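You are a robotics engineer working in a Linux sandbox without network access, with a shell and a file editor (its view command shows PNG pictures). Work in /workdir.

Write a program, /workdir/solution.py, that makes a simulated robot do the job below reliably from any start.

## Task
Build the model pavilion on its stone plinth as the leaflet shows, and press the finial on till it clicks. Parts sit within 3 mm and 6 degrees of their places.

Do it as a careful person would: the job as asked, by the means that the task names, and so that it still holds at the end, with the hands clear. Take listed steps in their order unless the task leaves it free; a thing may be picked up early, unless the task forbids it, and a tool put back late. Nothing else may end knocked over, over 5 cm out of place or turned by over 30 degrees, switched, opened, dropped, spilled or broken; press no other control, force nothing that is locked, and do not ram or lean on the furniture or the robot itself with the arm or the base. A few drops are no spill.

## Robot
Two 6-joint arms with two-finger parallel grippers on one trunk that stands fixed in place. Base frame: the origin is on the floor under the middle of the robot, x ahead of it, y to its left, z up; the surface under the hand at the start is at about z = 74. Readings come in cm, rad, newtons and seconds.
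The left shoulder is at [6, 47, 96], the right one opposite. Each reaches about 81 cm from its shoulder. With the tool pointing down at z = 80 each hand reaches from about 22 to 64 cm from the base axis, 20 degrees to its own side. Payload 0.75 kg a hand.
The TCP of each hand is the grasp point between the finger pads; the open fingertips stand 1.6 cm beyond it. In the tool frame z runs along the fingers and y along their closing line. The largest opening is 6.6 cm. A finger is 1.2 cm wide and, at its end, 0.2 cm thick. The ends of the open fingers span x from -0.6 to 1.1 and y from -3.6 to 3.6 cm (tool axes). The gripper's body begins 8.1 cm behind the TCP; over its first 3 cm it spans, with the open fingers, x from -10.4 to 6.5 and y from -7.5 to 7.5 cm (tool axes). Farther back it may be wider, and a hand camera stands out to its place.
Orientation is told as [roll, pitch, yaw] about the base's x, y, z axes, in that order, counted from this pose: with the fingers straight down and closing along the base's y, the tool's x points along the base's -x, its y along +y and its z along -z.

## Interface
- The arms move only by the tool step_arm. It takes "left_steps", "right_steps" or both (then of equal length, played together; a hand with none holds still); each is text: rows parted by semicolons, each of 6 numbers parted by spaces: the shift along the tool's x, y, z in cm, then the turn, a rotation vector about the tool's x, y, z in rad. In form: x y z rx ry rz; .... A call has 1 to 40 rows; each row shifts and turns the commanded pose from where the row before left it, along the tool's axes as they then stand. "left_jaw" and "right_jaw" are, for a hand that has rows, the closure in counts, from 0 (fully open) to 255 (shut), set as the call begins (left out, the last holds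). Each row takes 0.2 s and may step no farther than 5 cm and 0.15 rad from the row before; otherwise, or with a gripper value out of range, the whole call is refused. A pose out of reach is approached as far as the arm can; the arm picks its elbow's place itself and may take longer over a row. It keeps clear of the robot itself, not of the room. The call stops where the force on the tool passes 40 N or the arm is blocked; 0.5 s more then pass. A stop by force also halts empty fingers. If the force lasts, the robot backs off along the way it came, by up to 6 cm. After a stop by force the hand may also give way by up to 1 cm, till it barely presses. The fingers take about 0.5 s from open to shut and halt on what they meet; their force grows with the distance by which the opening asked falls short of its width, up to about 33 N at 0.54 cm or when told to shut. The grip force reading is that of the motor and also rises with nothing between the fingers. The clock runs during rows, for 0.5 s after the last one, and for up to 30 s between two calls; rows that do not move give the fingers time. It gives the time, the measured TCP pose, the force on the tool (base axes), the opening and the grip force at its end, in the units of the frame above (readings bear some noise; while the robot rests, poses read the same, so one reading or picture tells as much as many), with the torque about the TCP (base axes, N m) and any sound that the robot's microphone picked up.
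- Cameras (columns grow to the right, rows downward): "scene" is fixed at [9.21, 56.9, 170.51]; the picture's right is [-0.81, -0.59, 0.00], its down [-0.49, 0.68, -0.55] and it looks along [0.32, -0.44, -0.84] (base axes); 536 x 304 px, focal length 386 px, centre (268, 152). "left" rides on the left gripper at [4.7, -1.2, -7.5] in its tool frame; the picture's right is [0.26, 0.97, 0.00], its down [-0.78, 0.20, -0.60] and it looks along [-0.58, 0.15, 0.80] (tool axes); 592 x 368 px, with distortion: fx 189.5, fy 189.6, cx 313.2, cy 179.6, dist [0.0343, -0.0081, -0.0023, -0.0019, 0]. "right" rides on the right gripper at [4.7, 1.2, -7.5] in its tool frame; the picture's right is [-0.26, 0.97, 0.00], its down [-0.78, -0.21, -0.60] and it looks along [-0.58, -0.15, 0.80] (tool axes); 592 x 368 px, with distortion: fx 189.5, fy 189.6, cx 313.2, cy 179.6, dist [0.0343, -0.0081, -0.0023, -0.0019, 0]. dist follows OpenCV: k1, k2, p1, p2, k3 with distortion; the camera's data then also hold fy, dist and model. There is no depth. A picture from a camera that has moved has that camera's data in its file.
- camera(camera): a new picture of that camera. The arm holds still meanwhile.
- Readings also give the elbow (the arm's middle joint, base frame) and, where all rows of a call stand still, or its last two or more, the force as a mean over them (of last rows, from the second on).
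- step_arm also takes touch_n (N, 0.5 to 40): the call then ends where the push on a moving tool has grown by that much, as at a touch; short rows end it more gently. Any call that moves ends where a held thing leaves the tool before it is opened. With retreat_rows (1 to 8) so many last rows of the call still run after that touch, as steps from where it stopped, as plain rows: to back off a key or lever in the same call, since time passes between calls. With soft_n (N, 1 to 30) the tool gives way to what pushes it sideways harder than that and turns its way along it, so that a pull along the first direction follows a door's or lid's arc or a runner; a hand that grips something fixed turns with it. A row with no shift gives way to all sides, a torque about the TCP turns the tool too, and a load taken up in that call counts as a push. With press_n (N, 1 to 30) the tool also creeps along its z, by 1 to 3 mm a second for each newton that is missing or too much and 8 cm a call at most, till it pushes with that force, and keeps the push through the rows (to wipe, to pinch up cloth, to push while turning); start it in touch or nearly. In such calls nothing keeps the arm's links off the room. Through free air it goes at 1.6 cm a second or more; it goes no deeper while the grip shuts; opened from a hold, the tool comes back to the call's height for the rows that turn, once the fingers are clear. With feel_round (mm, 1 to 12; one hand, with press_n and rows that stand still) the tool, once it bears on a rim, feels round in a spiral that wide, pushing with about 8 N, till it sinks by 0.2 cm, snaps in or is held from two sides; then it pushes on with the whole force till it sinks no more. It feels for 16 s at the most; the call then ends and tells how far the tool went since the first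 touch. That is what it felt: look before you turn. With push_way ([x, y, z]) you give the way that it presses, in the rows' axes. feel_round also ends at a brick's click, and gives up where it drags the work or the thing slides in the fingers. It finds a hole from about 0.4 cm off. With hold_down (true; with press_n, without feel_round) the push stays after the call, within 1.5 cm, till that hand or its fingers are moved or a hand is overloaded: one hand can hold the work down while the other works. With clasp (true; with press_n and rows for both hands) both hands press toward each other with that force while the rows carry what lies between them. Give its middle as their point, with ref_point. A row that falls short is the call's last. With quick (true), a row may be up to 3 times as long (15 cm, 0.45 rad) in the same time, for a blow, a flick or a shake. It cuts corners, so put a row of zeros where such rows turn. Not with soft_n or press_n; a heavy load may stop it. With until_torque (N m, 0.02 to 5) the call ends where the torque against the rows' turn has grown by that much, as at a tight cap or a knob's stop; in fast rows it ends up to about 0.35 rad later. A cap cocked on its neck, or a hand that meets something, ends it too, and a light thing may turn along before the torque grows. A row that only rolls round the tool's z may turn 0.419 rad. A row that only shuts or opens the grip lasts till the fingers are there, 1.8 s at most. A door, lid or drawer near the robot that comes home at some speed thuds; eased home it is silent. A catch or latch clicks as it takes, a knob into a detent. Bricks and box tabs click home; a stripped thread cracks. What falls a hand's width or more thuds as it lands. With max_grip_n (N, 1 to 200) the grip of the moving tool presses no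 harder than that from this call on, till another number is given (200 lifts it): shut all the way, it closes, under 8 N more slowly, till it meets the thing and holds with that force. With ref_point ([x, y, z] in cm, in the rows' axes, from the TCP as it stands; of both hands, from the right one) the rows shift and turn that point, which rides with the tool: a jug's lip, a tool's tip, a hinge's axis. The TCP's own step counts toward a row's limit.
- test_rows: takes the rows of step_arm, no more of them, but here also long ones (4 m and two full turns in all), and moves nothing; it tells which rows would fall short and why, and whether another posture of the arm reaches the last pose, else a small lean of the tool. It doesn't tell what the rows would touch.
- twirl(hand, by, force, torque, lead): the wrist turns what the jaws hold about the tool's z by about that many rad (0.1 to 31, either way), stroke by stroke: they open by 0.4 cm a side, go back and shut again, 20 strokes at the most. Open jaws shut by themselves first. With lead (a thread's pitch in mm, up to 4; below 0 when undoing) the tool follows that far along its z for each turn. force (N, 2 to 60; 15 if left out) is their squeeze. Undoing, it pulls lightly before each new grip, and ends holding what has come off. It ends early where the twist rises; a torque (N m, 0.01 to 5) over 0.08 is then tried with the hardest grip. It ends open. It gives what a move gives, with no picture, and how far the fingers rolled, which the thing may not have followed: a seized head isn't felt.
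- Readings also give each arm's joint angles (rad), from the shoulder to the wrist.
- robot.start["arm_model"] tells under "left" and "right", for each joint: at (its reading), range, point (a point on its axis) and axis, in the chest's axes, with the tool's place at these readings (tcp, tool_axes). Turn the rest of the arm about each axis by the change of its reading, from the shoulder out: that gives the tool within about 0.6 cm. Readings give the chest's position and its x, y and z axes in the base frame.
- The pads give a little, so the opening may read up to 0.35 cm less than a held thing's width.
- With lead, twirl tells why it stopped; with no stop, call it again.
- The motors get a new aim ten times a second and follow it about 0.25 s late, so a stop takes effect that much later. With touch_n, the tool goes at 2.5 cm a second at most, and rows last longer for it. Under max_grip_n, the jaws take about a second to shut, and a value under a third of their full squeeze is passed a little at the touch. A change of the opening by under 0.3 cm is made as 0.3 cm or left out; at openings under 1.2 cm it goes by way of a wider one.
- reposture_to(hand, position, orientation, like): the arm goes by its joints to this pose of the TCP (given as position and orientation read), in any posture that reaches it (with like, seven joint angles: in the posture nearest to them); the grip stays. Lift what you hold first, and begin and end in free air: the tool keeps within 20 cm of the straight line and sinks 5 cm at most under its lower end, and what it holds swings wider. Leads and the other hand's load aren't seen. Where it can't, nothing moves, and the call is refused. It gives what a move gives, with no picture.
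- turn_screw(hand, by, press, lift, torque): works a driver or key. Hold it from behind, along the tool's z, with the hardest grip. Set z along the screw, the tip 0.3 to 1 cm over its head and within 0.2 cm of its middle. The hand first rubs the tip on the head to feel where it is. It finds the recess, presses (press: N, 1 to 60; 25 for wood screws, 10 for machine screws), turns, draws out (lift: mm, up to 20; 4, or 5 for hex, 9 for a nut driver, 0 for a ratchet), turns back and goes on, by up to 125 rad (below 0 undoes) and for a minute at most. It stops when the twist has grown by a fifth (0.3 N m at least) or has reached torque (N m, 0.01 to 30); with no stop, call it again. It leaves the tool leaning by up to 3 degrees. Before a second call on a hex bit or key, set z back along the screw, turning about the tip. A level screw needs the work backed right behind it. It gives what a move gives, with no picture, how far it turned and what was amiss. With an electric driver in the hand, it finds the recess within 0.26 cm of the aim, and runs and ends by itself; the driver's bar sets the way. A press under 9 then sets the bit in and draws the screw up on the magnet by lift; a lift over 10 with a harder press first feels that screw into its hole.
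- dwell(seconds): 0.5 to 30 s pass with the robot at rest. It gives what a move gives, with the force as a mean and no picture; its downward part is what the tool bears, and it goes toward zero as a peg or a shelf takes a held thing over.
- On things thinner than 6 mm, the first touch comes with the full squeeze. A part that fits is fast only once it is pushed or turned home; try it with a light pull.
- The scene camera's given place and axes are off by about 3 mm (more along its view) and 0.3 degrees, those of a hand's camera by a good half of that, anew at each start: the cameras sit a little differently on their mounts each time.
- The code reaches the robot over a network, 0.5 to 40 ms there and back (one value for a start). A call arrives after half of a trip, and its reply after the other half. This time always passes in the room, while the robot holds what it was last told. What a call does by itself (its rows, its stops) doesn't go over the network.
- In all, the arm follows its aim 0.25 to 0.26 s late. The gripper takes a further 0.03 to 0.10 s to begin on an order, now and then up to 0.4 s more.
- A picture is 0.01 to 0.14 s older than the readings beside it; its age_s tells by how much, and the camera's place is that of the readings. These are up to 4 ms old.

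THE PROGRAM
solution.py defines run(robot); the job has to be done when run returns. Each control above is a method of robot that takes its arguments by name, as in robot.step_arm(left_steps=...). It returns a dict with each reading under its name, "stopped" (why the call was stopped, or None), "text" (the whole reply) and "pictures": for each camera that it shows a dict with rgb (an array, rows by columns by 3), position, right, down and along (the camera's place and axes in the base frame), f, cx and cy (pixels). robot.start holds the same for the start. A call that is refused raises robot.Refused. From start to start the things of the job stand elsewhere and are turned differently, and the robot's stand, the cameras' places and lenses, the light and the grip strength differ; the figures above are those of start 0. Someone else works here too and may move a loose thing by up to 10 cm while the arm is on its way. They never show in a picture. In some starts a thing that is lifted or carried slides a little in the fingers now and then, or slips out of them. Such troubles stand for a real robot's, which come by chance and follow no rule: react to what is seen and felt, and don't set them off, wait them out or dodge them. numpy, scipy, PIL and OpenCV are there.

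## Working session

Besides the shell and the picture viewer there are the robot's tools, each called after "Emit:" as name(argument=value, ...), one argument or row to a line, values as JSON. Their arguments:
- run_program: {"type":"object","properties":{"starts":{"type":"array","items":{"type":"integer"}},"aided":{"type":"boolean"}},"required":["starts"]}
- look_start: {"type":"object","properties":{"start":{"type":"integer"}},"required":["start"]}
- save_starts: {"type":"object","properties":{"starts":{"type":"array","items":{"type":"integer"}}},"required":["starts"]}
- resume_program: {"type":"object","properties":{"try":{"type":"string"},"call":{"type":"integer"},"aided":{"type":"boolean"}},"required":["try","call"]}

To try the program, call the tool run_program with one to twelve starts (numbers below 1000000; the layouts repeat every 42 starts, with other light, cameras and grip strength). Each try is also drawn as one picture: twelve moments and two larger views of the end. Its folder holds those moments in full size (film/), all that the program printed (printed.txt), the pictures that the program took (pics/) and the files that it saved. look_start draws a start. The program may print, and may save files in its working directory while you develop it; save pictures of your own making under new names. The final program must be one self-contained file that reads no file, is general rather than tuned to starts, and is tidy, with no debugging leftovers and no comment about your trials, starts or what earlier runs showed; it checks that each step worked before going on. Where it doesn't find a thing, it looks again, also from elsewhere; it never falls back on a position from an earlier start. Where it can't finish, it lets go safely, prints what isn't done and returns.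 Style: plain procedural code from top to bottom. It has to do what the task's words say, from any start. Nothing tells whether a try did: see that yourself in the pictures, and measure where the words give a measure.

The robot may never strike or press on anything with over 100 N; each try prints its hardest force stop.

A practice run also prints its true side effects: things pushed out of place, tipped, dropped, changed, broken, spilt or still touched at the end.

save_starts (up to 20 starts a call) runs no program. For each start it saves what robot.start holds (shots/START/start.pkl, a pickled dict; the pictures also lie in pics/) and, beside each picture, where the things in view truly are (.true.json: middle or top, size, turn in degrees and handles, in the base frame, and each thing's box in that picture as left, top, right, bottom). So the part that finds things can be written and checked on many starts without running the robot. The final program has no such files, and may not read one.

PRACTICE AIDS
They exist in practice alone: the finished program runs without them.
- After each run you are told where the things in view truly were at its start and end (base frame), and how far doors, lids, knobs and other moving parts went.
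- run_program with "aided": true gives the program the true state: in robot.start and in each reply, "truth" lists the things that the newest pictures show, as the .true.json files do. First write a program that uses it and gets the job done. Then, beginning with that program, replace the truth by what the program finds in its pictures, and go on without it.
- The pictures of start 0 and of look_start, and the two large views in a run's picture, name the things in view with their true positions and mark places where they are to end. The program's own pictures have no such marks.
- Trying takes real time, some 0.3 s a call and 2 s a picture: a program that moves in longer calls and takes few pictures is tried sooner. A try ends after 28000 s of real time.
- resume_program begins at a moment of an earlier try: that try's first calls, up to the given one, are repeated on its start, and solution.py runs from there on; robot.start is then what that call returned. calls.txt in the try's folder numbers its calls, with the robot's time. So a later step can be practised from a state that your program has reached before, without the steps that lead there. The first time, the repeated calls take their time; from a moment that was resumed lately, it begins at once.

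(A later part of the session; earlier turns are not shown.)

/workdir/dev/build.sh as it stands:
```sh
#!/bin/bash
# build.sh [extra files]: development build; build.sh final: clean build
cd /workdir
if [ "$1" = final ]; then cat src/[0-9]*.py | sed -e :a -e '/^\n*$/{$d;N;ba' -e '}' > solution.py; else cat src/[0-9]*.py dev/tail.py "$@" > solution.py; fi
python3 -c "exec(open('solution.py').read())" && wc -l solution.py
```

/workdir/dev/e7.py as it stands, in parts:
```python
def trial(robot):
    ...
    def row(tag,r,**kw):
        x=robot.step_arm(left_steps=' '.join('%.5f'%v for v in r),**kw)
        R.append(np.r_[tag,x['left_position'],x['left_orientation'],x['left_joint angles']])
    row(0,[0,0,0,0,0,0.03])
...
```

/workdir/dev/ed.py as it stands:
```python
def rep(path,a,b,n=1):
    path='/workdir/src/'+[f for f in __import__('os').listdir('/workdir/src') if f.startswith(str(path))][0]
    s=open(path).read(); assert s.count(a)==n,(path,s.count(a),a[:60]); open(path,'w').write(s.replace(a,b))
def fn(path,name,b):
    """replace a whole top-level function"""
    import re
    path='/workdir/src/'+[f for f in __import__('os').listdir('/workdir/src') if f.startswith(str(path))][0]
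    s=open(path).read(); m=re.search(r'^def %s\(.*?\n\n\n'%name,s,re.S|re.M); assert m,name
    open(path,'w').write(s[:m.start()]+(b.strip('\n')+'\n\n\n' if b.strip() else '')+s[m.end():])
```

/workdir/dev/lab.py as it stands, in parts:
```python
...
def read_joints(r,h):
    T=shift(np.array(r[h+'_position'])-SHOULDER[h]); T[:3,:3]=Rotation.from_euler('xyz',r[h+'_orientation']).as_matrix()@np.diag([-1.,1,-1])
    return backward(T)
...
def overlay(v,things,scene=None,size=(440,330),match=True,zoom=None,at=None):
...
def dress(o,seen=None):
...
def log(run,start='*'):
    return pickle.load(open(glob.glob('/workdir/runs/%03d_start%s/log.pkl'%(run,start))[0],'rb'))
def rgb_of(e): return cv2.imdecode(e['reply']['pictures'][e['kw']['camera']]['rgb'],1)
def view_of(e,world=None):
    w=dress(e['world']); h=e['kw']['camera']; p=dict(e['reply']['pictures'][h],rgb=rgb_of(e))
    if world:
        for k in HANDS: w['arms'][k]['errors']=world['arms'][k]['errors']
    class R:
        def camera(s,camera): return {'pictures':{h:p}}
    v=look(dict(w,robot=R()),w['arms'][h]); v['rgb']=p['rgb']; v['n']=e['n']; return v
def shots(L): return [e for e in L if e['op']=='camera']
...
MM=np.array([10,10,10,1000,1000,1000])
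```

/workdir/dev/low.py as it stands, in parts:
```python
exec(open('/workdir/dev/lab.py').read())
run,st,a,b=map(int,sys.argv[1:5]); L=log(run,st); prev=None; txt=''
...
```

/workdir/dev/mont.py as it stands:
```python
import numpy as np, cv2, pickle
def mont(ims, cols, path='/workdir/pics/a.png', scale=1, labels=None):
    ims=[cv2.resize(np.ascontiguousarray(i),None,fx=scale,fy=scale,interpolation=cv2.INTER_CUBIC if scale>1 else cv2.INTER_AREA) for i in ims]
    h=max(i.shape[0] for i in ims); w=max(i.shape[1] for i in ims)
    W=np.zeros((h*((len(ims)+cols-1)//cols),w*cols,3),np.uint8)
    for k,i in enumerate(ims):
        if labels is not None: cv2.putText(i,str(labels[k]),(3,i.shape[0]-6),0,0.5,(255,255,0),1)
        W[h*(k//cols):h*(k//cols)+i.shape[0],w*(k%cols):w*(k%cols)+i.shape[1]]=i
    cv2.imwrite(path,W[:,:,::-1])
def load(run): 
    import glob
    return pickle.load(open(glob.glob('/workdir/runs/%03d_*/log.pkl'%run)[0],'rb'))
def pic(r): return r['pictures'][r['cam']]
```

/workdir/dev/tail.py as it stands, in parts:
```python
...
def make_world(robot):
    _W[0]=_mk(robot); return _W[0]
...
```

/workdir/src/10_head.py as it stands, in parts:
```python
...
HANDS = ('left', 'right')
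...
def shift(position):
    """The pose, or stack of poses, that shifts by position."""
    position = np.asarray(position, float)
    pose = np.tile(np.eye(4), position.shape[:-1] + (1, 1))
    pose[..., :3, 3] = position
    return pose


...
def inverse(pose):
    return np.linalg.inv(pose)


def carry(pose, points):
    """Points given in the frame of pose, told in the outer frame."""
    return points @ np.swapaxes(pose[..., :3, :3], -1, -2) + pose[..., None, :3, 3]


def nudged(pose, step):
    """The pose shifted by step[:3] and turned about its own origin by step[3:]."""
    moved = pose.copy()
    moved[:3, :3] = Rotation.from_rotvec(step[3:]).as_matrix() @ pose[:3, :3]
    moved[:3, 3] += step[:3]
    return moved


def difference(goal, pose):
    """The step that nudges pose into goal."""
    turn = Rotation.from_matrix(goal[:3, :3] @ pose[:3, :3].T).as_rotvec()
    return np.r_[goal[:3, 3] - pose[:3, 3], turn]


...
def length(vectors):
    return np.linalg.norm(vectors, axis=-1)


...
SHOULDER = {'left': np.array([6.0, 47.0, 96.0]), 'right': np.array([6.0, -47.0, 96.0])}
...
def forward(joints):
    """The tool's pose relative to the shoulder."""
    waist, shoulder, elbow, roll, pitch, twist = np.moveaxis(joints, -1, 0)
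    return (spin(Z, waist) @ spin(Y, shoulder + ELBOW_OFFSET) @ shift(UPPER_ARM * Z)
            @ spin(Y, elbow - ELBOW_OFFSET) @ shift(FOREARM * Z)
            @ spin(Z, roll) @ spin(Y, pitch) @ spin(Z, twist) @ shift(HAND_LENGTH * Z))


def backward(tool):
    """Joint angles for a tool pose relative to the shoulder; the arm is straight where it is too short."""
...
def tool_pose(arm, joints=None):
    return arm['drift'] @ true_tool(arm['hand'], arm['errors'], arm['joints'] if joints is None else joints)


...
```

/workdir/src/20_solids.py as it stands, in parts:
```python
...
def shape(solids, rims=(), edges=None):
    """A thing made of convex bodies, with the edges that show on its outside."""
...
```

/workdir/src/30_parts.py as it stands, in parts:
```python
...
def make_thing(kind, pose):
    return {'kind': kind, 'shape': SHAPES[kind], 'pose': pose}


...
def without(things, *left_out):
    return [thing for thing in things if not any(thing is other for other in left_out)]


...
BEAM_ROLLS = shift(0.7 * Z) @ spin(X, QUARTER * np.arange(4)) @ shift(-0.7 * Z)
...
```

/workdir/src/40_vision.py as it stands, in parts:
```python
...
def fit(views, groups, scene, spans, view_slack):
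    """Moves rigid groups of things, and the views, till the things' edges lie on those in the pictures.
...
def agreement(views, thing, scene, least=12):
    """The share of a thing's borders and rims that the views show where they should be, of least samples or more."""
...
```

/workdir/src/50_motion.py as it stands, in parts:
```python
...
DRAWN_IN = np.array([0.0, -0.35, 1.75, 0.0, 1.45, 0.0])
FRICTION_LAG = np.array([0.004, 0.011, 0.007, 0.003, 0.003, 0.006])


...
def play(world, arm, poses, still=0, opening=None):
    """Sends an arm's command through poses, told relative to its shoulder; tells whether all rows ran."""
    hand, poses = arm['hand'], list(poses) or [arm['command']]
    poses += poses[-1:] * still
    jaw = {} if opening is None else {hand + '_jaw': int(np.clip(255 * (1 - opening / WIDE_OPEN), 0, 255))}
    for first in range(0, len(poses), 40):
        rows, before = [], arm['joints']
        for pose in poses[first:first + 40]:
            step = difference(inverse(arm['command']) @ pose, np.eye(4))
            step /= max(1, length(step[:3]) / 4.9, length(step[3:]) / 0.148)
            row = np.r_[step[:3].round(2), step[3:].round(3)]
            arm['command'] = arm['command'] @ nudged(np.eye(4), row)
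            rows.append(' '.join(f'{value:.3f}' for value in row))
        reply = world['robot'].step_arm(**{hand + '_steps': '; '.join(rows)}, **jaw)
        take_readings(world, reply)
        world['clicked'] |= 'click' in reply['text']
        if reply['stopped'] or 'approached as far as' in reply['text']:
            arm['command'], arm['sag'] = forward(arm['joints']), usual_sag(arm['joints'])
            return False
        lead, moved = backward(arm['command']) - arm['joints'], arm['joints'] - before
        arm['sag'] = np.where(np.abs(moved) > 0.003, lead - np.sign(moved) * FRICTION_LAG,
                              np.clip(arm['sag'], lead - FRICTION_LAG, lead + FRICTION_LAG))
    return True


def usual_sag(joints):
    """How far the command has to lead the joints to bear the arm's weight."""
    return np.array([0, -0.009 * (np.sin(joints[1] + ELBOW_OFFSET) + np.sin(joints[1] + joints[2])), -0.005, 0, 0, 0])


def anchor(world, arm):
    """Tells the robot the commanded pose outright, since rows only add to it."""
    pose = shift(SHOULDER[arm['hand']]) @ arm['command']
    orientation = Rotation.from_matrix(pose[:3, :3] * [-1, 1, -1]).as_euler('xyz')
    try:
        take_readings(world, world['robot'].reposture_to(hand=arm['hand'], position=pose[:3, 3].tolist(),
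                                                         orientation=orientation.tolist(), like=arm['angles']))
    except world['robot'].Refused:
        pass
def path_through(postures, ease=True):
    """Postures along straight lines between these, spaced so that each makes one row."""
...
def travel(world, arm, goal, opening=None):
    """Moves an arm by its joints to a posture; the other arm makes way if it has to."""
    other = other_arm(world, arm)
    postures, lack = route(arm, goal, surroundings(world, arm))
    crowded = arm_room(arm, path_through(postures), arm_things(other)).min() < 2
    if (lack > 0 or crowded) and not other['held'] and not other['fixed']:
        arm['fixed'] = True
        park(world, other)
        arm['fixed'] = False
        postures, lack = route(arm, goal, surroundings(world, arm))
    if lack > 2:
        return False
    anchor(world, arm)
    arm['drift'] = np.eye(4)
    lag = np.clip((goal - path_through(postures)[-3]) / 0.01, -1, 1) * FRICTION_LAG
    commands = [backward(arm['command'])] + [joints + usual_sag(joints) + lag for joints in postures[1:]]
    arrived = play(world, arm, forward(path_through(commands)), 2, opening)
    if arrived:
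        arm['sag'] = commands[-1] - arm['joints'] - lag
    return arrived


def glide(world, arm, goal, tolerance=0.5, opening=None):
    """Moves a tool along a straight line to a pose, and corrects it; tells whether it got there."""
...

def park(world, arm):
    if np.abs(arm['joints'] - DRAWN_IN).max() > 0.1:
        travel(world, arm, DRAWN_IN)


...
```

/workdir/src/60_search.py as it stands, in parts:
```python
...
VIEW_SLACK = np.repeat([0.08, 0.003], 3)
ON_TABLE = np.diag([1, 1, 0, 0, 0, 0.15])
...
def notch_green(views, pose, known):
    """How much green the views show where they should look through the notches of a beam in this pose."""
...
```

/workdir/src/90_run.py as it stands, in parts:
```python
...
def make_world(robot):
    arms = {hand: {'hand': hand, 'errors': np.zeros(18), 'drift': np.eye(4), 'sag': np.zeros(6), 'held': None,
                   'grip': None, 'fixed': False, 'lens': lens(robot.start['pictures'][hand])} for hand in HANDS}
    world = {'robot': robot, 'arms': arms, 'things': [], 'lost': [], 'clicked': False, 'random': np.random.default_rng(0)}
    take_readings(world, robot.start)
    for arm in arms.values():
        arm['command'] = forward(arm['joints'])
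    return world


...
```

View /workdir/pics/a.png

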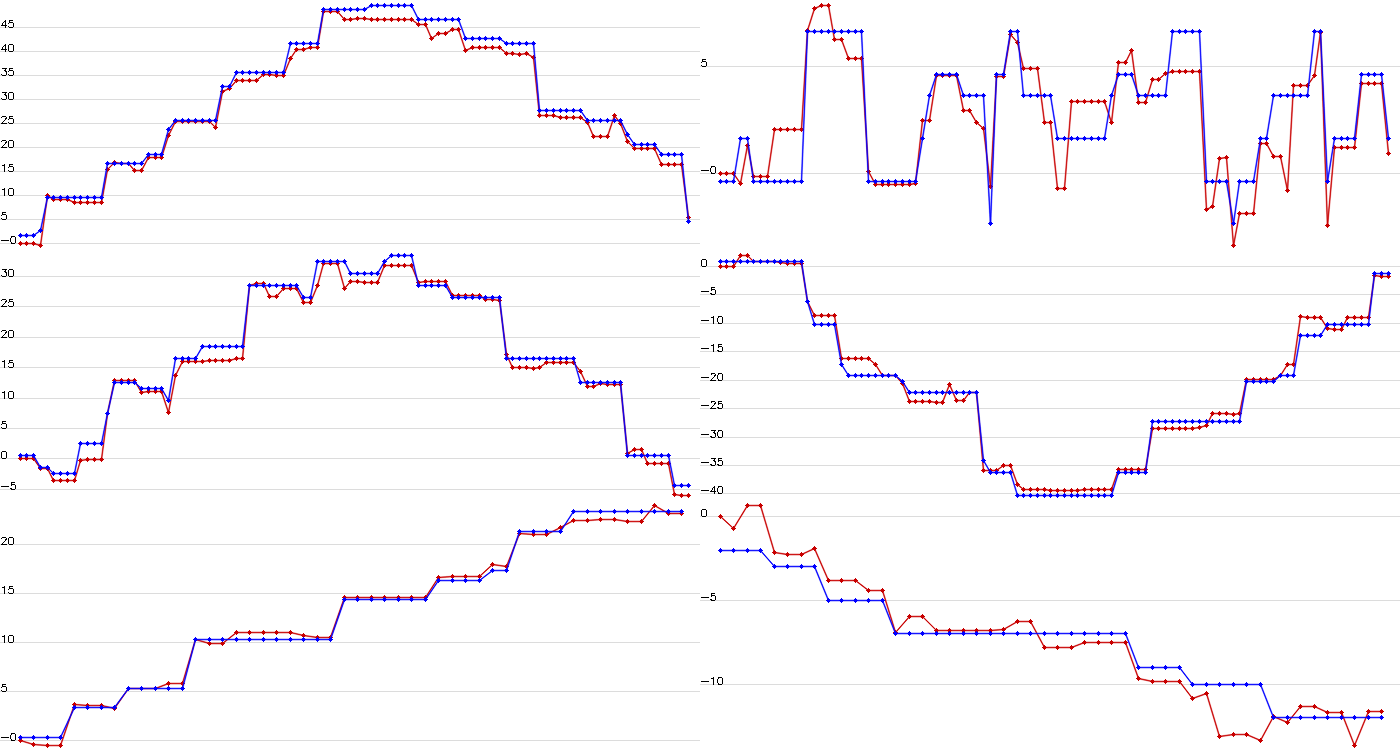

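```bash
cd /workdir/dev && cat > t.py <<'E'
from ed import *
rep(50,"""FRICTION_LAG = np.array([0.004, 0.011, 0.007, 0.003, 0.003, 0.006])
""","""USUAL_LAG = np.array([0.005, 0.012, 0.009, 0.0025, 0.0025, 0.006])
SCATTER = np.array([0.001, 0.0017, 0.0025, 0.001, 0.0015, 0.001])
""")
rep(50,"""            arm['command'], arm['sag'] = forward(arm['joints']), usual_sag(arm['joints'])
            return False
        lead, moved = backward(arm['command']) - arm['joints'], arm['joints'] - before
        arm['sag'] = np.where(np.abs(moved) > 0.003, lead - np.sign(moved) * FRICTION_LAG,
                              np.clip(arm['sag'], lead - FRICTION_LAG, lead + FRICTION_LAG))
    return True
""","""            arm['command'], arm['sag'] = forward(arm['joints']), usual_sag(arm['joints'])
            return False
        learn_friction(arm, before)
    return True


def learn_friction(arm, before):
    \"\"\"Learns from a move how far the command must lead each joint: by sag, and by lag either way to move it.\"\"\"
    step = difference(arm['command'], before['command'])
    upset = 4 * (length(step[3:]) > 0.004) + 0.5 * length(step[:3]) + 10 * length(step[3:])
    doubt = arm['doubt'] + SCATTER[:, None, None] ** 2 * np.diag([upset, 0.02 * upset])
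    lead, moved = backward(arm['command']) - arm['joints'] - arm['sag'], arm['joints'] - before['joints']
    sure = np.delete(np.not_equal(arm['angles'], before['angles']), 2) & (np.abs(moved) > 0.7 * SCATTER)
    way = np.where(sure, np.sign(moved), np.sign(lead) * (np.abs(lead) > arm['lag']))
    rows = np.c_[np.abs(way), way]
    spread = np.einsum('jab,jb->ja', doubt, rows)
    gain = spread / ((spread * rows).sum(1) + SCATTER ** 2)[:, None]
    surprise = lead + way * (SCATTER * ~sure - arm['lag'])
    arm.update(sag=arm['sag'] + gain[:, 0] * surprise, doubt=doubt - gain[:, :, None] * spread[:, None],
               lag=np.clip(arm['lag'] + gain[:, 1] * surprise, 0.5 * USUAL_LAG, 1.8 * USUAL_LAG))
""")
rep(50,"rows, before = [], arm['joints']","rows, before = [], dict(arm)")
rep(50,"-1, 1) * FRICTION_LAG","-1, 1) * arm['lag']",2)
rep(50,"""    arrived = play(world, arm, forward(path_through(commands)), 2, opening)
    if arrived:
        arm['sag'] = commands[-1] - arm['joints'] - lag
    return arrived
""","""    arm['sag'] = usual_sag(goal)
    return play(world, arm, forward(path_through(commands)), 2, opening)
""")
rep(50,"""def park(""","""def creep(world, arm, step, weights):
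    \"\"\"Moves a held part by a small step, as nearly as a mere shift of the command can.

    A turn of the command scatters far more than a shift. So the shift is chosen whose outcome,
    with each joint's friction and scatter, comes nearest to the step by these weights.
    \"\"\"
    effects = np.array([difference(tool @ arm['grip'], arm['held']['pose'])
                        for tool in tool_pose(arm, arm['joints'] + 1e-4 * np.eye(6))]) / 1e-4
    draws = world['random'].normal(size=(10, 1, 6)) * np.sqrt(SCATTER ** 2 + arm['doubt'].trace(axis1=1, axis2=2))
    best = arm['command']
    for reach in 0.7, 0.25, 0.08:
        commands = shift(world['random'].uniform(-reach, reach, (600, 3))) @ best
        leads = backward(commands) - arm['joints'] - arm['sag'] + np.r_[draws, -draws]
        misses = ((leads - np.clip(leads, -arm['lag'], arm['lag'])) @ effects - step) * weights
        best = commands[((misses ** 2).mean(0) + 2 * misses.mean(0) ** 2).sum(1).argmin()]
    return play(world, arm, [best])


def park(""")
rep(90,"""'grip': None, 'fixed': False, 'lens'""","""'lag': USUAL_LAG, 'doubt': (0.3 * USUAL_LAG[:, None, None]) ** 2 * np.eye(2),
                   'grip': None, 'fixed': False, 'lens'""")
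E
python3 t.py; cat > e8.py <<'E'
def descent(world,arm,goal,R,lever=4,leeway=0.045):
    part=arm['held']; n=0; waited=0; last=None
    for k in range(40):
        miss=difference(goal,part['pose']); h=-miss[2]; aside=length(miss[:2]); askew=abs(miss[5])*lever
        if h<0:
            f=1 if last is None else last[2]/(last[2]-miss[2]); m=miss if last is None else last+(miss-last)*f
            R.append(np.r_[k,m,miss,arm['lag']]); return
        allowed=leeway+0.004*waited+0.15*max(h-0.15,0); ok=np.hypot(aside,askew)<allowed; waited+=not ok; last=miss
        if askew>0.8*leeway+0.003*waited and h>0.2 or length(miss[3:5])>0.03:
            glide(world,arm,shift(0.5*Z)@goal@inverse(arm['grip']),2); continue
        step=miss*[.8,.8,0,0,0,.8]; step[2]=-0.17 if ok else np.clip(0.2-h,-0.17,0.2)
        creep(world,arm,step,np.array([1,1,0.5,0,0,lever]))
def trial(robot):
    world=make_world(robot); arm=world['arms']['left']; R=[]
    for q,tip in (([-0.5,0.55,1.3,0.2,0.88,-0.8],[0,0,-4]),([-0.4,0.1,1.84,0.37,0.73,-1.18],[0,0,-9]),([-0.4,0.5,1.0,-0.1,1.5,0.5],[0,0,-4]),([-0.4,0.5,1.6,1.3,0.6,-1.2],[0,0,-4])):
        arm['held']=None; travel(world,arm,np.array(q)); T=tool_pose(arm); goal=shift(T[:3,3]+tip)
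        arm['held']=make_thing('table',goal); arm['grip']=inverse(T)@goal
        for rep in range(7):
            g=shift(np.r_[world['random'].normal(0,0.15,2),0])@goal
            glide(world,arm,shift(0.7*Z)@g@inverse(arm['grip']),0.3); descent(world,arm,g,R)
    np.save('R.npy',np.array(R)); return np.array(R)
E
cat > sim.py <<'E'
exec(open('/workdir/dev/lab.py').read())
class Sim:
    Refused=ValueError
    def __init__(s,seed):
        s.g=np.random.default_rng(seed); s.lag=np.array([5.5,13,10,2.5,2.5,6.5])*1e-3*s.g.uniform(.7,1.4,6); s.q=DRAWN_IN.copy(); s.c=forward(s.q); s.n=np.zeros(6); s.l=s.c.copy()
        p={'f':1,'cx':1,'cy':1,'rgb':np.zeros((3,3,3))}; s.start=s.r()|{'pictures':{'left':p,'right':p}}
    def r(s):
        T=nudged(forward(s.q),s.g.normal(size=6)*np.repeat([.007,.001],3)); o={'stopped':None,'text':''}
        for h in HANDS: o|={h+'_position':T[:3,3]+SHOULDER[h],h+'_orientation':Rotation.from_matrix(T[:3,:3]*[-1,1,-1]).as_euler('xyz'),h+'_width':3,h+'_joint angles':list(np.insert((s.q/.00153).round(),2,0))}
        return o
    def reposture_to(s,**k): return s.r()
    def step_arm(s,left_steps,**k):
        for r in left_steps.split(';'):
            s.c=s.c@nudged(np.eye(4),np.array(r.split(),float)); d=difference(s.c,s.l)
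            if length(d[:3])>.05 or length(d[3:])>.0087:
                s.n[:3]=s.g.normal(0,.05,3); s.l=s.c.copy()
                if length(d[3:])>.003: s.n[3:]=s.g.normal(0,.003,3)
            a=backward(nudged(s.l,s.n))-usual_sag(s.q)*1.3; s.q=np.clip(s.q,a-s.lag,a+s.lag)
        return s.r()
def report(R):
    for r in R.reshape(-1,4,7,R.shape[-1]).transpose(1,0,2,3):
        r=r.reshape(-1,r.shape[-1]); print('calls %.1f'%r[:,0].mean(),'rms',np.sqrt((r[:,1:7]**2).mean(0))*MM,'p50/90',np.percentile(length(r[:,1:3])*10,[50,90]))
np.set_printoptions(precision=2)
if len(sys.argv)>1:
    for f in sorted(glob.glob('/workdir/runs/%s_*/R.npy'%sys.argv[1])): R=np.load(f); report(R); print(R[-1,-6:]*1000)
else:
    exec(open('e8.py').read()); report(np.array([trial(Sim(k)) for k in range(6)]))
E
time python3 sim.py
```

```text
Traceback (most recent call last):
  File "/workdir/dev/sim.py", line 27, in <module>
    exec(open('e8.py').read()); report(np.array([trial(Sim(k)) for k in range(6)]))
                                                 ~~~~~^^^^^^^^
  File "<string>", line 16, in trial
  File "/workdir/src/50_motion.py", line 164, in travel
    park(world, other)
    ~~~~^^^^^^^^^^^^^^
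  File "/workdir/src/50_motion.py", line 213, in park
    travel(world, arm, DRAWN_IN)
    ~~~~~~^^^^^^^^^^^^^^^^^^^^^^
  File "/workdir/src/50_motion.py", line 174, in travel
    return play(world, arm, forward(path_through(commands)), 2, opening)
  File "/workdir/src/50_motion.py", line 75, in play
    reply = world['robot'].step_arm(**{hand + '_steps': '; '.join(rows)}, **jaw)
TypeError: Sim.step_arm() missing 1 required positional argument: 'left_steps'

real	0m2.736s
user	0m2.493s
sys	0m0.180s
```

```bash
cd /workdir/dev && sed -i "s|^def report(R):|park=lambda *a:None\ndef report(R):|" sim.py; time python3 sim.py
```

```text
Traceback (most recent call last):
  File "/workdir/dev/sim.py", line 28, in <module>
    exec(open('e8.py').read()); report(np.array([trial(Sim(k)) for k in range(6)]))
                                       ~~~~~~~~^^^^^^^^^^^^^^^^^^^^^^^^^^^^^^^^^^^
ValueError: setting an array element with a sequence. The requested array has an inhomogeneous shape after 1 dimensions. The detected shape was (6,) + inhomogeneous part.

real	0m32.754s
user	0m30.369s
sys	0m2.292s
```

```bash
cd /workdir/dev && sed -i "s|^park=lambda \*a:None|park=lambda *a:None; surroundings=lambda *a:[]|" sim.py; sed -i 's/if h<0:/if h<0 or k==39:/' e8.py; time python3 sim.py
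```

```text
calls 11.9 rms [ 0.47  0.56  0.   11.09 10.26 16.67] p50/90 [0.5  0.84]
calls 20.8 rms [ 10.92  23.58   0.   140.69  60.15  59.17] p50/90 [0.55 4.37]
calls 8.5 rms [0.52 0.41 0.   5.76 9.57 5.08] p50/90 [0.46 1.05]
calls 21.8 rms [  8.46   6.04   0.    48.77 126.94  29.16] p50/90 [0.55 5.98]
real	0m31.146s
user	0m28.900s
sys	0m2.192s
```

```bash
cd /workdir/dev && cat > t.py <<'E'
exec(open('sim.py').read().split('if len(sys.argv)')[0]); exec(open('e8.py').read())
np.set_printoptions(precision=1); S=Sim(1); out=[]
_d=descent; _c=creep; _g=glide
def creep(w,a,s,W):
    c=a['command']; _c(w,a,s,W); out.append('c %s %s sagerr %s lag %s'%((s*MM)[[0,1,2,5]],difference(a['command'],c)[:3]*10,((a['sag']-(backward(S.c)-backward(nudged(S.l,S.n))+1.3*usual_sag(S.q)))*1e3).round(),(a['lag']*1e3).round()))
def glide(w,a,g,t):
    out.append('g %s'%(difference(g,tool_pose(a))*MM)); _g(w,a,g,t)
def descent(w,a,g,R):
    _d(w,a,g,R)
    if R[-1][0]>30: print(S.lag*1e3); print('\n'.join(out[:26])); sys.exit()
    out.clear()
trial(S)
E
python3 t.py
```

```text
[ 5.8 17.7  8.   3.4  2.3  6.5]
g [  2.9   0.    7.2 -10.9  -9.6  12.1]
c [-0.6  0.2 -1.7  0.9] [-1.3 -1.9 -1.2] sagerr [-3. -1. -0.  2.  2. -2.] lag [ 5. 18.  8.  2.  2.  6.]
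c [-0.4 -0.3 -1.7 -0.4] [-3.6 -0.  -6.1] sagerr [-1. -3.  1.  1.  1. -1.] lag [ 5. 18.  8.  2.  3.  6.]
c [ 0.3 -0.4 -1.7 -4. ] [-0.   2.2 -9.4] sagerr [-0. -3.  1.  2.  1. -1.] lag [ 5. 18.  8.  2.  3.  6.]
c [ 0.2 -0.1 -1.7 -1.1] [ 1.1 -0.6  1.3] sagerr [ 0.  2. -5. -1.  0.  0.] lag [ 5. 18.  8.  2.  3.  6.]
c [ 0.4  0.  -1.7 -2.6] [-0.   3.2  0.7] sagerr [ 0. -1. -2. -4.  1.  3.] lag [ 5. 18.  8.  3.  3.  7.]
c [ 0.2  0.6 -1.5  1.6] [1.  0.7 0.3] sagerr [ 1. -1. -0. -1.  0.  0.] lag [ 5. 18.  8.  3.  3.  7.]
c [ 0.1  0.1 -1.7  1.4] [-0.6 -1.3  1. ] sagerr [ 1. -1.  3.  3. -0. -5.] lag [ 5. 18.  8.  3.  3.  7.]
c [ 0.1  0.  -1.7  2. ] [-0.   0.3  0.7] sagerr [ 1. -0. -3. -5.  1.  4.] lag [ 5. 18.  8.  3.  3.  7.]
c [ 0.6  0.1 -0.7  2.8] [ 0.9  0.6 -2. ] sagerr [ 3. -1.  0.  2. -1. -1.] lag [ 5. 18.  8.  2.  3.  7.]
c [ 0.2 -0.1 -1.7  3.8] [-0.2  0.2  3. ] sagerr [ 1. -1. -2. -2.  1.  2.] lag [ 5. 18.  8.  2.  3.  7.]
c [ 0.8 -0.2 -0.2  3.2] [-0.2 -1.  -3.5] sagerr [-0. -1.  1.  3.  1. -4.] lag [ 5. 18.  8.  3.  3.  7.]
c [ 0.  -0.3 -1.7  2.8] [0.1 0.9 3. ] sagerr [ 1. -3.  1.  1.  1. -2.] lag [ 5. 18.  8.  2.  3.  7.]
c [ 0.4 -0.2 -1.7  2.2] [ 0.3 -0.1 -0.9] sagerr [ 1. -4.  2.  0.  1. -2.] lag [ 5. 18.  8.  3.  3.  7.]
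c [ 0.4 -0.3 -1.7  2.8] [-0.2  0.7 -0.9] sagerr [-0. -3. -1. -2.  2.  1.] lag [ 5. 18.  8.  3.  3.  7.]
c [ 0.6 -0.2 -0.5  3.6] [ 0.3 -0.5 -0.8] sagerr [ 3. -2.  2.  3. -2. -4.] lag [ 5. 18.  8.  3.  2.  7.]
c [ 0.1 -0.4 -1.7  4.4] [0.3 0.4 1.9] sagerr [ 1.  2. -5. -1. -1.  1.] lag [ 5. 18.  8.  3.  2.  7.]
c [ 0.4 -0.3 -1.7  2.5] [-0.4 -0.8 -1.3] sagerr [ 1. -2.  1.  1.  0. -2.] lag [ 5. 18.  8.  3.  3.  7.]
c [ 0.5 -0.2 -1.7  3.3] [0.1 0.5 0.5] sagerr [ 0. -3.  2.  3.  1. -4.] lag [ 5. 18.  8.  3.  3.  7.]
c [ 0.4 -0.2 -1.7  3.2] [-0.3  0.4  1.4] sagerr [ 0. -5. -1. -2.  2.  1.] lag [ 5. 18.  8.  3.  3.  6.]
c [ 0.6 -0.4 -0.3  2.9] [ 0.7 -1.7 -1.7] sagerr [-1. -1. -1.  1.  1. -3.] lag [ 5. 18.  8.  3.  2.  6.]
c [ 0.6 -0.7 -0.3  1. ] [ 0.8  1.1 -0.7] sagerr [ -0.   0.   0.   8.  -0. -13.] lag [ 5. 18.  8.  2.  2.  6.]
c [ 0.4 -0.7 -0.9  4. ] [-0.9 -0.2  0.9] sagerr [ 1. -2. -2.  2. -1. -5.] lag [ 5. 18.  8.  2.  2.  6.]
c [ 0.4 -0.7 -0.7  3.1] [ 0.2 -0.3 -1.8] sagerr [ 0. -3.  2.  3. -1. -6.] lag [ 5. 18.  8.  2.  2.  5.]
c [ 0.1 -0.6 -1.7  2.9] [-0.5  0.2  1.5] sagerr [-1. -0. -0.  2.  1. -7.] lag [ 5. 18.  8.  2.  2.  5.]
c [ 0.1 -0.6 -1.7  3.1] [-0.   0.3 -0.1] sagerr [-2.  0. -1.  0.  1. -5.] lag [ 5. 18.  8.  2.  2.  6.]
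```

```bash
cd /workdir/dev && cat > t.py <<'E'
from ed import *
fn(50,'creep','''
def joint_effects(arm):
    \"\"\"For each joint: the step that the held part makes as it turns.\"\"\"
    moved = tool_pose(arm, arm['joints'] + 1e-4 * np.eye(6)) @ arm['grip']
    return np.array([difference(pose, arm['held']['pose']) for pose in moved]) / 1e-4


def poise(world, arm, step, weights):
    \"\"\"Moves a held part by a small step with the wrist alone, and leaves the other joints slack, ready to go down.\"\"\"
    effects = joint_effects(arm)[3:] * weights
    turns = np.r_[0, 0, 0, np.linalg.solve(effects @ effects.T + 4 * np.eye(3), effects @ (step * weights))]
    ways = np.clip(turns / 0.003, -1, 1) + [0, 0.6, 0.2, 0, 0, 0]
    return play(world, arm, [forward(arm['joints'] + turns + arm['sag'] + ways * arm['lag'])])


def creep(world, arm, step, weights):
    \"\"\"Moves a held part by a small step, as nearly as a mere shift of the command can.

    A turn of the command scatters far more than a shift. So the shift is chosen whose outcome,
    with each joint's friction and scatter, comes nearest to the step by these weights.
    \"\"\"
    draws = world['random'].normal(size=(10, 1, 6)) * 1.3 * SCATTER
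    best, effects = arm['command'], joint_effects(arm)
    for reach in 0.5, 0.2, 0.07:
        commands = shift(world['random'].uniform(-reach, reach, (600, 3))) @ best
        leads = backward(commands) - arm['joints'] - arm['sag'] + np.r_[draws, -draws]
        misses = ((leads - np.clip(leads, -arm['lag'], arm['lag'])) @ effects - step) * weights
        best = commands[((misses ** 2).mean(0) + 2 * misses.mean(0) ** 2).sum(1).argmin()]
    return play(world, arm, [best])
''')
s=open('e8.py').read()
a=s.index("        if askew>"); b=s.index("def trial")
s=s[:a]+'''        step=miss*[.8,.8,0,0.5,0.5,.8]; step[2]=-0.17 if ok else np.clip(0.25-h,-0.17,0.2); since=0 if ok else since+1
        if aside>0.3 or length(miss[3:5])>0.035:
            glide(world,arm,shift(0.5*Z)@goal@inverse(arm['grip']),2); poised=False
        elif not poised or since>PAT or askew>leeway+0.004*waited: poise(world,arm,step*[1,1,0,1,1,1],np.array([1,1,0.1,1,1,lever])); poised=True; since=0
        else: creep(world,arm,step,np.array([1,1,0.5 if ok else 0.25,0,0,lever]))
PAT=2
'''+s[b:]
open('e8.py','w').write(s.replace("last=None","last=None; poised=False; since=0"))
E
python3 t.py; for p in 0 2 5; do sed -i "s/^PAT=.*/PAT=$p/" e8.py; python3 sim.py; done
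```

```text
calls 11.0 rms [0.63 0.53 0.   5.75 7.49 3.41] p50/90 [0.55 1.16]
calls 16.0 rms [ 2.1  24.06  0.   91.55 12.45  4.5 ] p50/90 [0.45 1.69]
calls 10.4 rms [0.57 0.46 0.   5.5  7.63 2.67] p50/90 [0.45 1.19]
calls 13.6 rms [ 0.41  0.54  0.    8.92 14.56  4.42] p50/90 [0.52 1.07]
calls 9.7 rms [0.54 0.42 0.   7.7  8.51 5.04] p50/90 [0.52 1.  ]
calls 11.7 rms [0.47 0.52 0.   7.78 7.47 4.69] p50/90 [0.46 1.08]
calls 9.1 rms [ 0.38  0.3   0.    6.46 10.83  3.68] p50/90 [0.36 0.68]
calls 16.2 rms [ 74.94 212.04   0.   274.55 114.06 607.32] p50/90 [0.39 5.11]
calls 9.4 rms [0.52 0.34 0.   6.48 6.43 4.9 ] p50/90 [0.42 0.75]
calls 11.0 rms [0.54 0.4  0.   6.13 8.2  4.58] p50/90 [0.41 0.93]
calls 8.1 rms [0.47 0.42 0.   4.25 7.66 3.99] p50/90 [0.47 0.76]
calls 13.7 rms [ 6.86  3.71  0.   34.52 93.48 43.8 ] p50/90 [0.37 1.48]
```

```bash
cd /workdir/dev && sed -i "s/^PAT=.*/PAT=3/" e8.py; cat > t.py <<'E'
exec(open('sim.py').read().split('if len(sys.argv)')[0]); exec(open('e8.py').read())
np.set_printoptions(precision=1); out=[]
_d=descent; _g=glide
def st(a): return 'sagerr %s lead %s'%(((a['sag']-(backward(S.c)-backward(nudged(S.l,S.n))+1.3*usual_sag(S.q)))*1e3).round(),((backward(nudged(S.l,S.n))-1.3*usual_sag(S.q)-S.q)/S.lag))
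def wrap(f,n):
    def g(w,a,s,W):
        c=a['command']; f(w,a,s,W); out.append('%s %s %s '%(n,(s*MM).round(1)[[0,1,2,5]],difference(a['command'],c)[:3]*10)+st(a))
    return g
creep=wrap(creep,'c'); poise=wrap(poise,'p')
def glide(w,a,g,t):
    d=difference(g,tool_pose(a))*MM; _g(w,a,g,t); out.append('g %s'%d+st(a))
def descent(w,a,g,R):
    _d(w,a,g,R)
    if R[-1][0]>35: print(S.lag*1e3,a['lag']*1e3); print('\n'.join(out[:26]).replace('  ',' ').replace('. ',' ')); sys.exit()
    out.clear()
for k in range(9): S=Sim(k); trial(S)
E
python3 t.py
```

```text
[ 6.3 11.6  7.3  1.8  3.2  8.7] [ 6.  10.4  6.8  1.2  2.8  5.3]
g [ 0.4 -0.1  9.5 -3.9 -18.8  3.1]sagerr [ 0 -1 -2 -2 -1 -4.] lead [-0.8 -1  0.4 1  1 -1 ]
p [ 0.1 -0.3 -0  0.7] [ 1.2 1.5 -9 ] sagerr [-2 -0 1 -1 1 -7.] lead [-0.4 0.5 0.5 1  1 -1 ]
c [-0.4 -0.5 -1.7 -1.9] [-0.4 -3.9 -2.7] sagerr [-0 1 -2 -0 -1 -5.] lead [-1  1 -0.4 1  1 -1 ]
c [-0.1 -0.2 -1.7 -7.2] [ 0.5 -0.4 -1.3] sagerr [-2 1 -1 -1 4 -6.] lead [-1  1 -0.5 1  1 -1 ]
c [ 0.3 0.7 -0.6 -5 ] [-1.9 1.4 0.2] sagerr [-2 2 1 -2 4 -4.] lead [-1  0.4 0.8 1  0.9 -1 ]
c [ 0.2 1.2 -0.9 -7.8] [2.3 6.2 5.3] sagerr [ 1 1 1 -4 1 4.] lead [ 1 -0.5 0.2 -1 -1  1 ]
c [ 0.3 -0.2 -1.7 -7.5] [-0 -0.4 0.1] sagerr [ 2 0 2 -3 -1 3.] lead [ 1 -0.5 0.2 -1 -1  1 ]
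c [ 0.4 -0.2 0.6 -7.1] [ 0.4 -0.8 -2.4] sagerr [ 1 0 2 -2 -0 4.] lead [ 0.7 0 -0  1 -0.9 0.1]
c [ 0.4 -0.4 0.3 -5.2] [0.6 0.4 0.1] sagerr [-1 -1 3 -2 1 3.] lead [ 0.6 0 -0.1 0.3 -0.7 0.2]
c [ 0.4 -0.3 -1.7 -4.9] [-1.5 0.3 0.8] sagerr [ 0 2 -0 -2 -0 4.] lead [ 0.7 -0.3 0.4 0.8 -0.8 0.1]
c [ 0.2 -0.3 -1.7 -6.3] [ 0.4 -0.1 1.5] sagerr [-0 2 -2 -2 1 4.] lead [ 0.6 -0.4 -0.3 -1 -0.2 1 ]
c [ 0.7 -0.3 0.9 -7.1] [ 0.4 -0.2 -2.4] sagerr [-1 -1 5 2 0 -3.] lead [ 0.5 -0.2 0.7 1 -0.8 -0.8]
c [ 0.1 -0.5 -1.7 -1.8] [-0.5 0.2 2.3] sagerr [ 1 2 1 2 -1 -2.] lead [ 0.8 -0.4 0.2 -1 -0.8 0.3]
c [ 0.3 -0.5 -1.7 -5 ] [0.2 0.1 0.3] sagerr [ 0 2 2 1 -1 -3.] lead [ 0.8 -0.4 0.2 -1 -0.8 0.3]
c [ 0.2 -0.4 -1.7 -3.7] [-0.5 0.1 0 ] sagerr [-1 0 5 2 0 -5.] lead [ 0.5 -0.7 1  0.5 -0.4 -0.2]
c [ 0.3 -0.5 -1.7 -4.6] [ 0.5 -1 -0.7] sagerr [-1 3 1 -0 0 -3.] lead [ 0.3 -0.1 -0 -0.7 0 -0 ]
c [ 0.3 -0.5 -1.7 -5.6] [ 0.2 1 -0.4] sagerr [ 0 1 0 -4 -1 3.] lead [ 0.8 -0.3 0 -1 -0.8 0.4]
c [ 0.4 -0.5 0.3 -5.8] [ 0.4 -0.7 -1.3] sagerr [ 1 2 2 1 -3 -2.] lead [ 0.7 0.1 0.1 1 -1 -0.5]
c [ 0.2 -0.5 -1.7 -4.8] [-0.3 -0.7 2.8] sagerr [ 1 4 -0 0 -3 -0.] lead [ 0.4 -0.1 -0.7 -1  0.3 1 ]
c [ 0.7 -0.2 0.7 -7.6] [ 0.3 -0.1 -2.4] sagerr [-1 0 3 0 -1 -1.] lead [ 0.1 0 -0.1 1  0.2 -0.2]
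c [ 0.4 -0.2 -1.7 -6.6] [-0.3 0.8 1.1] sagerr [-1 -0 -1 -6 -1 7.] lead [ 0.4 -0.3 -0.4 -1  0.2 1 ]
c [ 0.6 -0.2 0.9 -7.9] [ 0.7 -0 -2.2] sagerr [-3 1 3 0 -1 -3.] lead [ 0.2 0.3 -0  1 -0.3 -1 ]
c [ 0.1 -0.5 -1.7 -1.6] [-1.2 1.1 3.1] sagerr [ 1 1 0 -3 -3 4.] lead [ 0.9 -0.6 0.2 -1 -0.7 0.9]
c [ 0.5 -0.4 0.6 -7.9] [ 1.8 -1.1 -2.7] sagerr [ 0 3 -1 0 -3 2.] lead [ 0.7 0.5 -1  1 -0.6 0.2]
c [ 0.5 -0.3 -1.7 -5.9] [-1.5 0.8 2.5] sagerr [ 1 2 0 -1 -3 3.] lead [ 0.7 -0.4 0.1 -0.8 -0.5 0.7]
c [ 0.1 -0.3 -1.7 -6 ] [ 0.2 -0.2 -0.2] sagerr [ 1 1 1 -2 -3 3.] lead [ 0.7 -0.4 0.1 -0.8 -0.5 0.7]
```

```bash
cd /workdir/dev && cat > t.py <<'E'
from ed import *
rep(50,"commands[((misses ** 2).mean(0) + 2 * misses.mean(0) ** 2).sum(1).argmin()]","commands[(length(misses.mean(0)) ** 2 + 0.2 * misses[..., :2].var(0).sum(1)).argmin()]")
E
python3 t.py; sed -i 's/0.5 if ok else 0.25/1 if ok else 0.3/' e8.py; python3 sim.py; ./build.sh dev/e8.py
```

```text
calls 9.3 rms [0.46 0.31 0.   7.11 8.06 4.94] p50/90 [0.36 0.88]
calls 9.3 rms [0.43 0.35 0.   6.41 7.76 4.27] p50/90 [0.39 0.77]
calls 8.4 rms [0.93 0.36 0.   5.46 8.96 3.64] p50/90 [0.39 0.78]
calls 7.8 rms [0.45 0.32 0.   8.01 8.13 4.7 ] p50/90 [0.31 0.66]
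1663 solution.py
```

Emit:
run_program(
  starts=[5,6],
  aided=true,
)

```text
start 5: the program ran to its end; ended at 248 s after 295 calls; force stops 0; side effects: none; picture: runs/025_start5/film.png
truly, at the start (base frame, cm): 
truly, at the end (base frame, cm): 
calls 295 pictures 0 cpu 6 real 174

start 6: the program ran to its end; ended at 269 s after 319 calls; force stops 0; side effects: none; picture: runs/025_start6/film.png
truly, at the start (base frame, cm): 
truly, at the end (base frame, cm): 
calls 319 pictures 0 cpu 7 real 185
```

```bash
cd /workdir/dev && python3 sim.py 025
```

```text
calls 10.6 rms [0.26 0.21 0.   5.78 5.01 2.46] p50/90 [0.31 0.44]
calls 9.9 rms [0.32 0.34 0.   6.24 8.56 4.57] p50/90 [0.43 0.67]
calls 7.0 rms [0.36 0.28 0.   3.55 7.37 4.12] p50/90 [0.43 0.64]
calls 7.7 rms [0.24 0.24 0.   4.87 5.01 4.52] p50/90 [0.27 0.51]
[ 5.26 12.82  8.35  2.01  2.1   3.39]
calls 9.4 rms [0.23 0.55 0.   4.53 5.29 5.33] p50/90 [0.38 0.9 ]
calls 11.3 rms [0.37 0.59 0.   4.08 4.93 2.77] p50/90 [0.63 1.01]
calls 8.6 rms [0.5  0.29 0.   4.3  7.62 2.95] p50/90 [0.45 0.78]
calls 8.7 rms [0.28 0.44 0.   7.2  7.47 3.38] p50/90 [0.29 0.83]
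[ 4.3  13.82  5.22  1.8   1.89  3.  ]
```

```bash
cd /workdir/dev && cat > t.py <<'E'
exec(open('/workdir/dev/lab.py').read())
L=log(22,5); S=[e for e in shots(L) if 767<e['n']<=780 or e['n']==846]; w=dress(S[-1]['world'])
V=[view_of(e) for e in S]; b=min(w['things'],key=lambda t:length(t['pose'][:3,3]-[44,42.6,74])); known=without(w['things'],b)
ims=[]
for P in b['pose']@BEAM_ROLLS:
    P=shift((74-carry(P,b['shape']['points'])[:,2].min())*Z)@P
    t=make_thing('beam',P); U=[dict(v) for v in V]; fit(U,[([t],ON_TABLE)],known+[t],(7,5,3,2),VIEW_SLACK)
    print(P[2,:3].round(),[round(float(agreement([u],t,known+[t])),2) for u in U],notch_green(U,t['pose'],known))
    if not ims: ims=[overlay(u,[t],known+[t],(280,280)) for u in U]
mont(ims,5)
E
python3 t.py
```

```text
[0. 1. 0.] [0.78, 0.8, 0.66, 0.52, 0.72] 0.760259711171072
[ 0.  0. -1.] [0.66, 0.67, 0.69, 0.47, 0.67] 0.5823698376041098
[ 0. -1. -0.] [0.72, 0.84, 0.69, 0.47, 0.64] 0.6476853088897313
[ 0. -0.  1.] [0.94, 1.0, 0.85, 0.46, 0.79] 0.0001504315927847732
```

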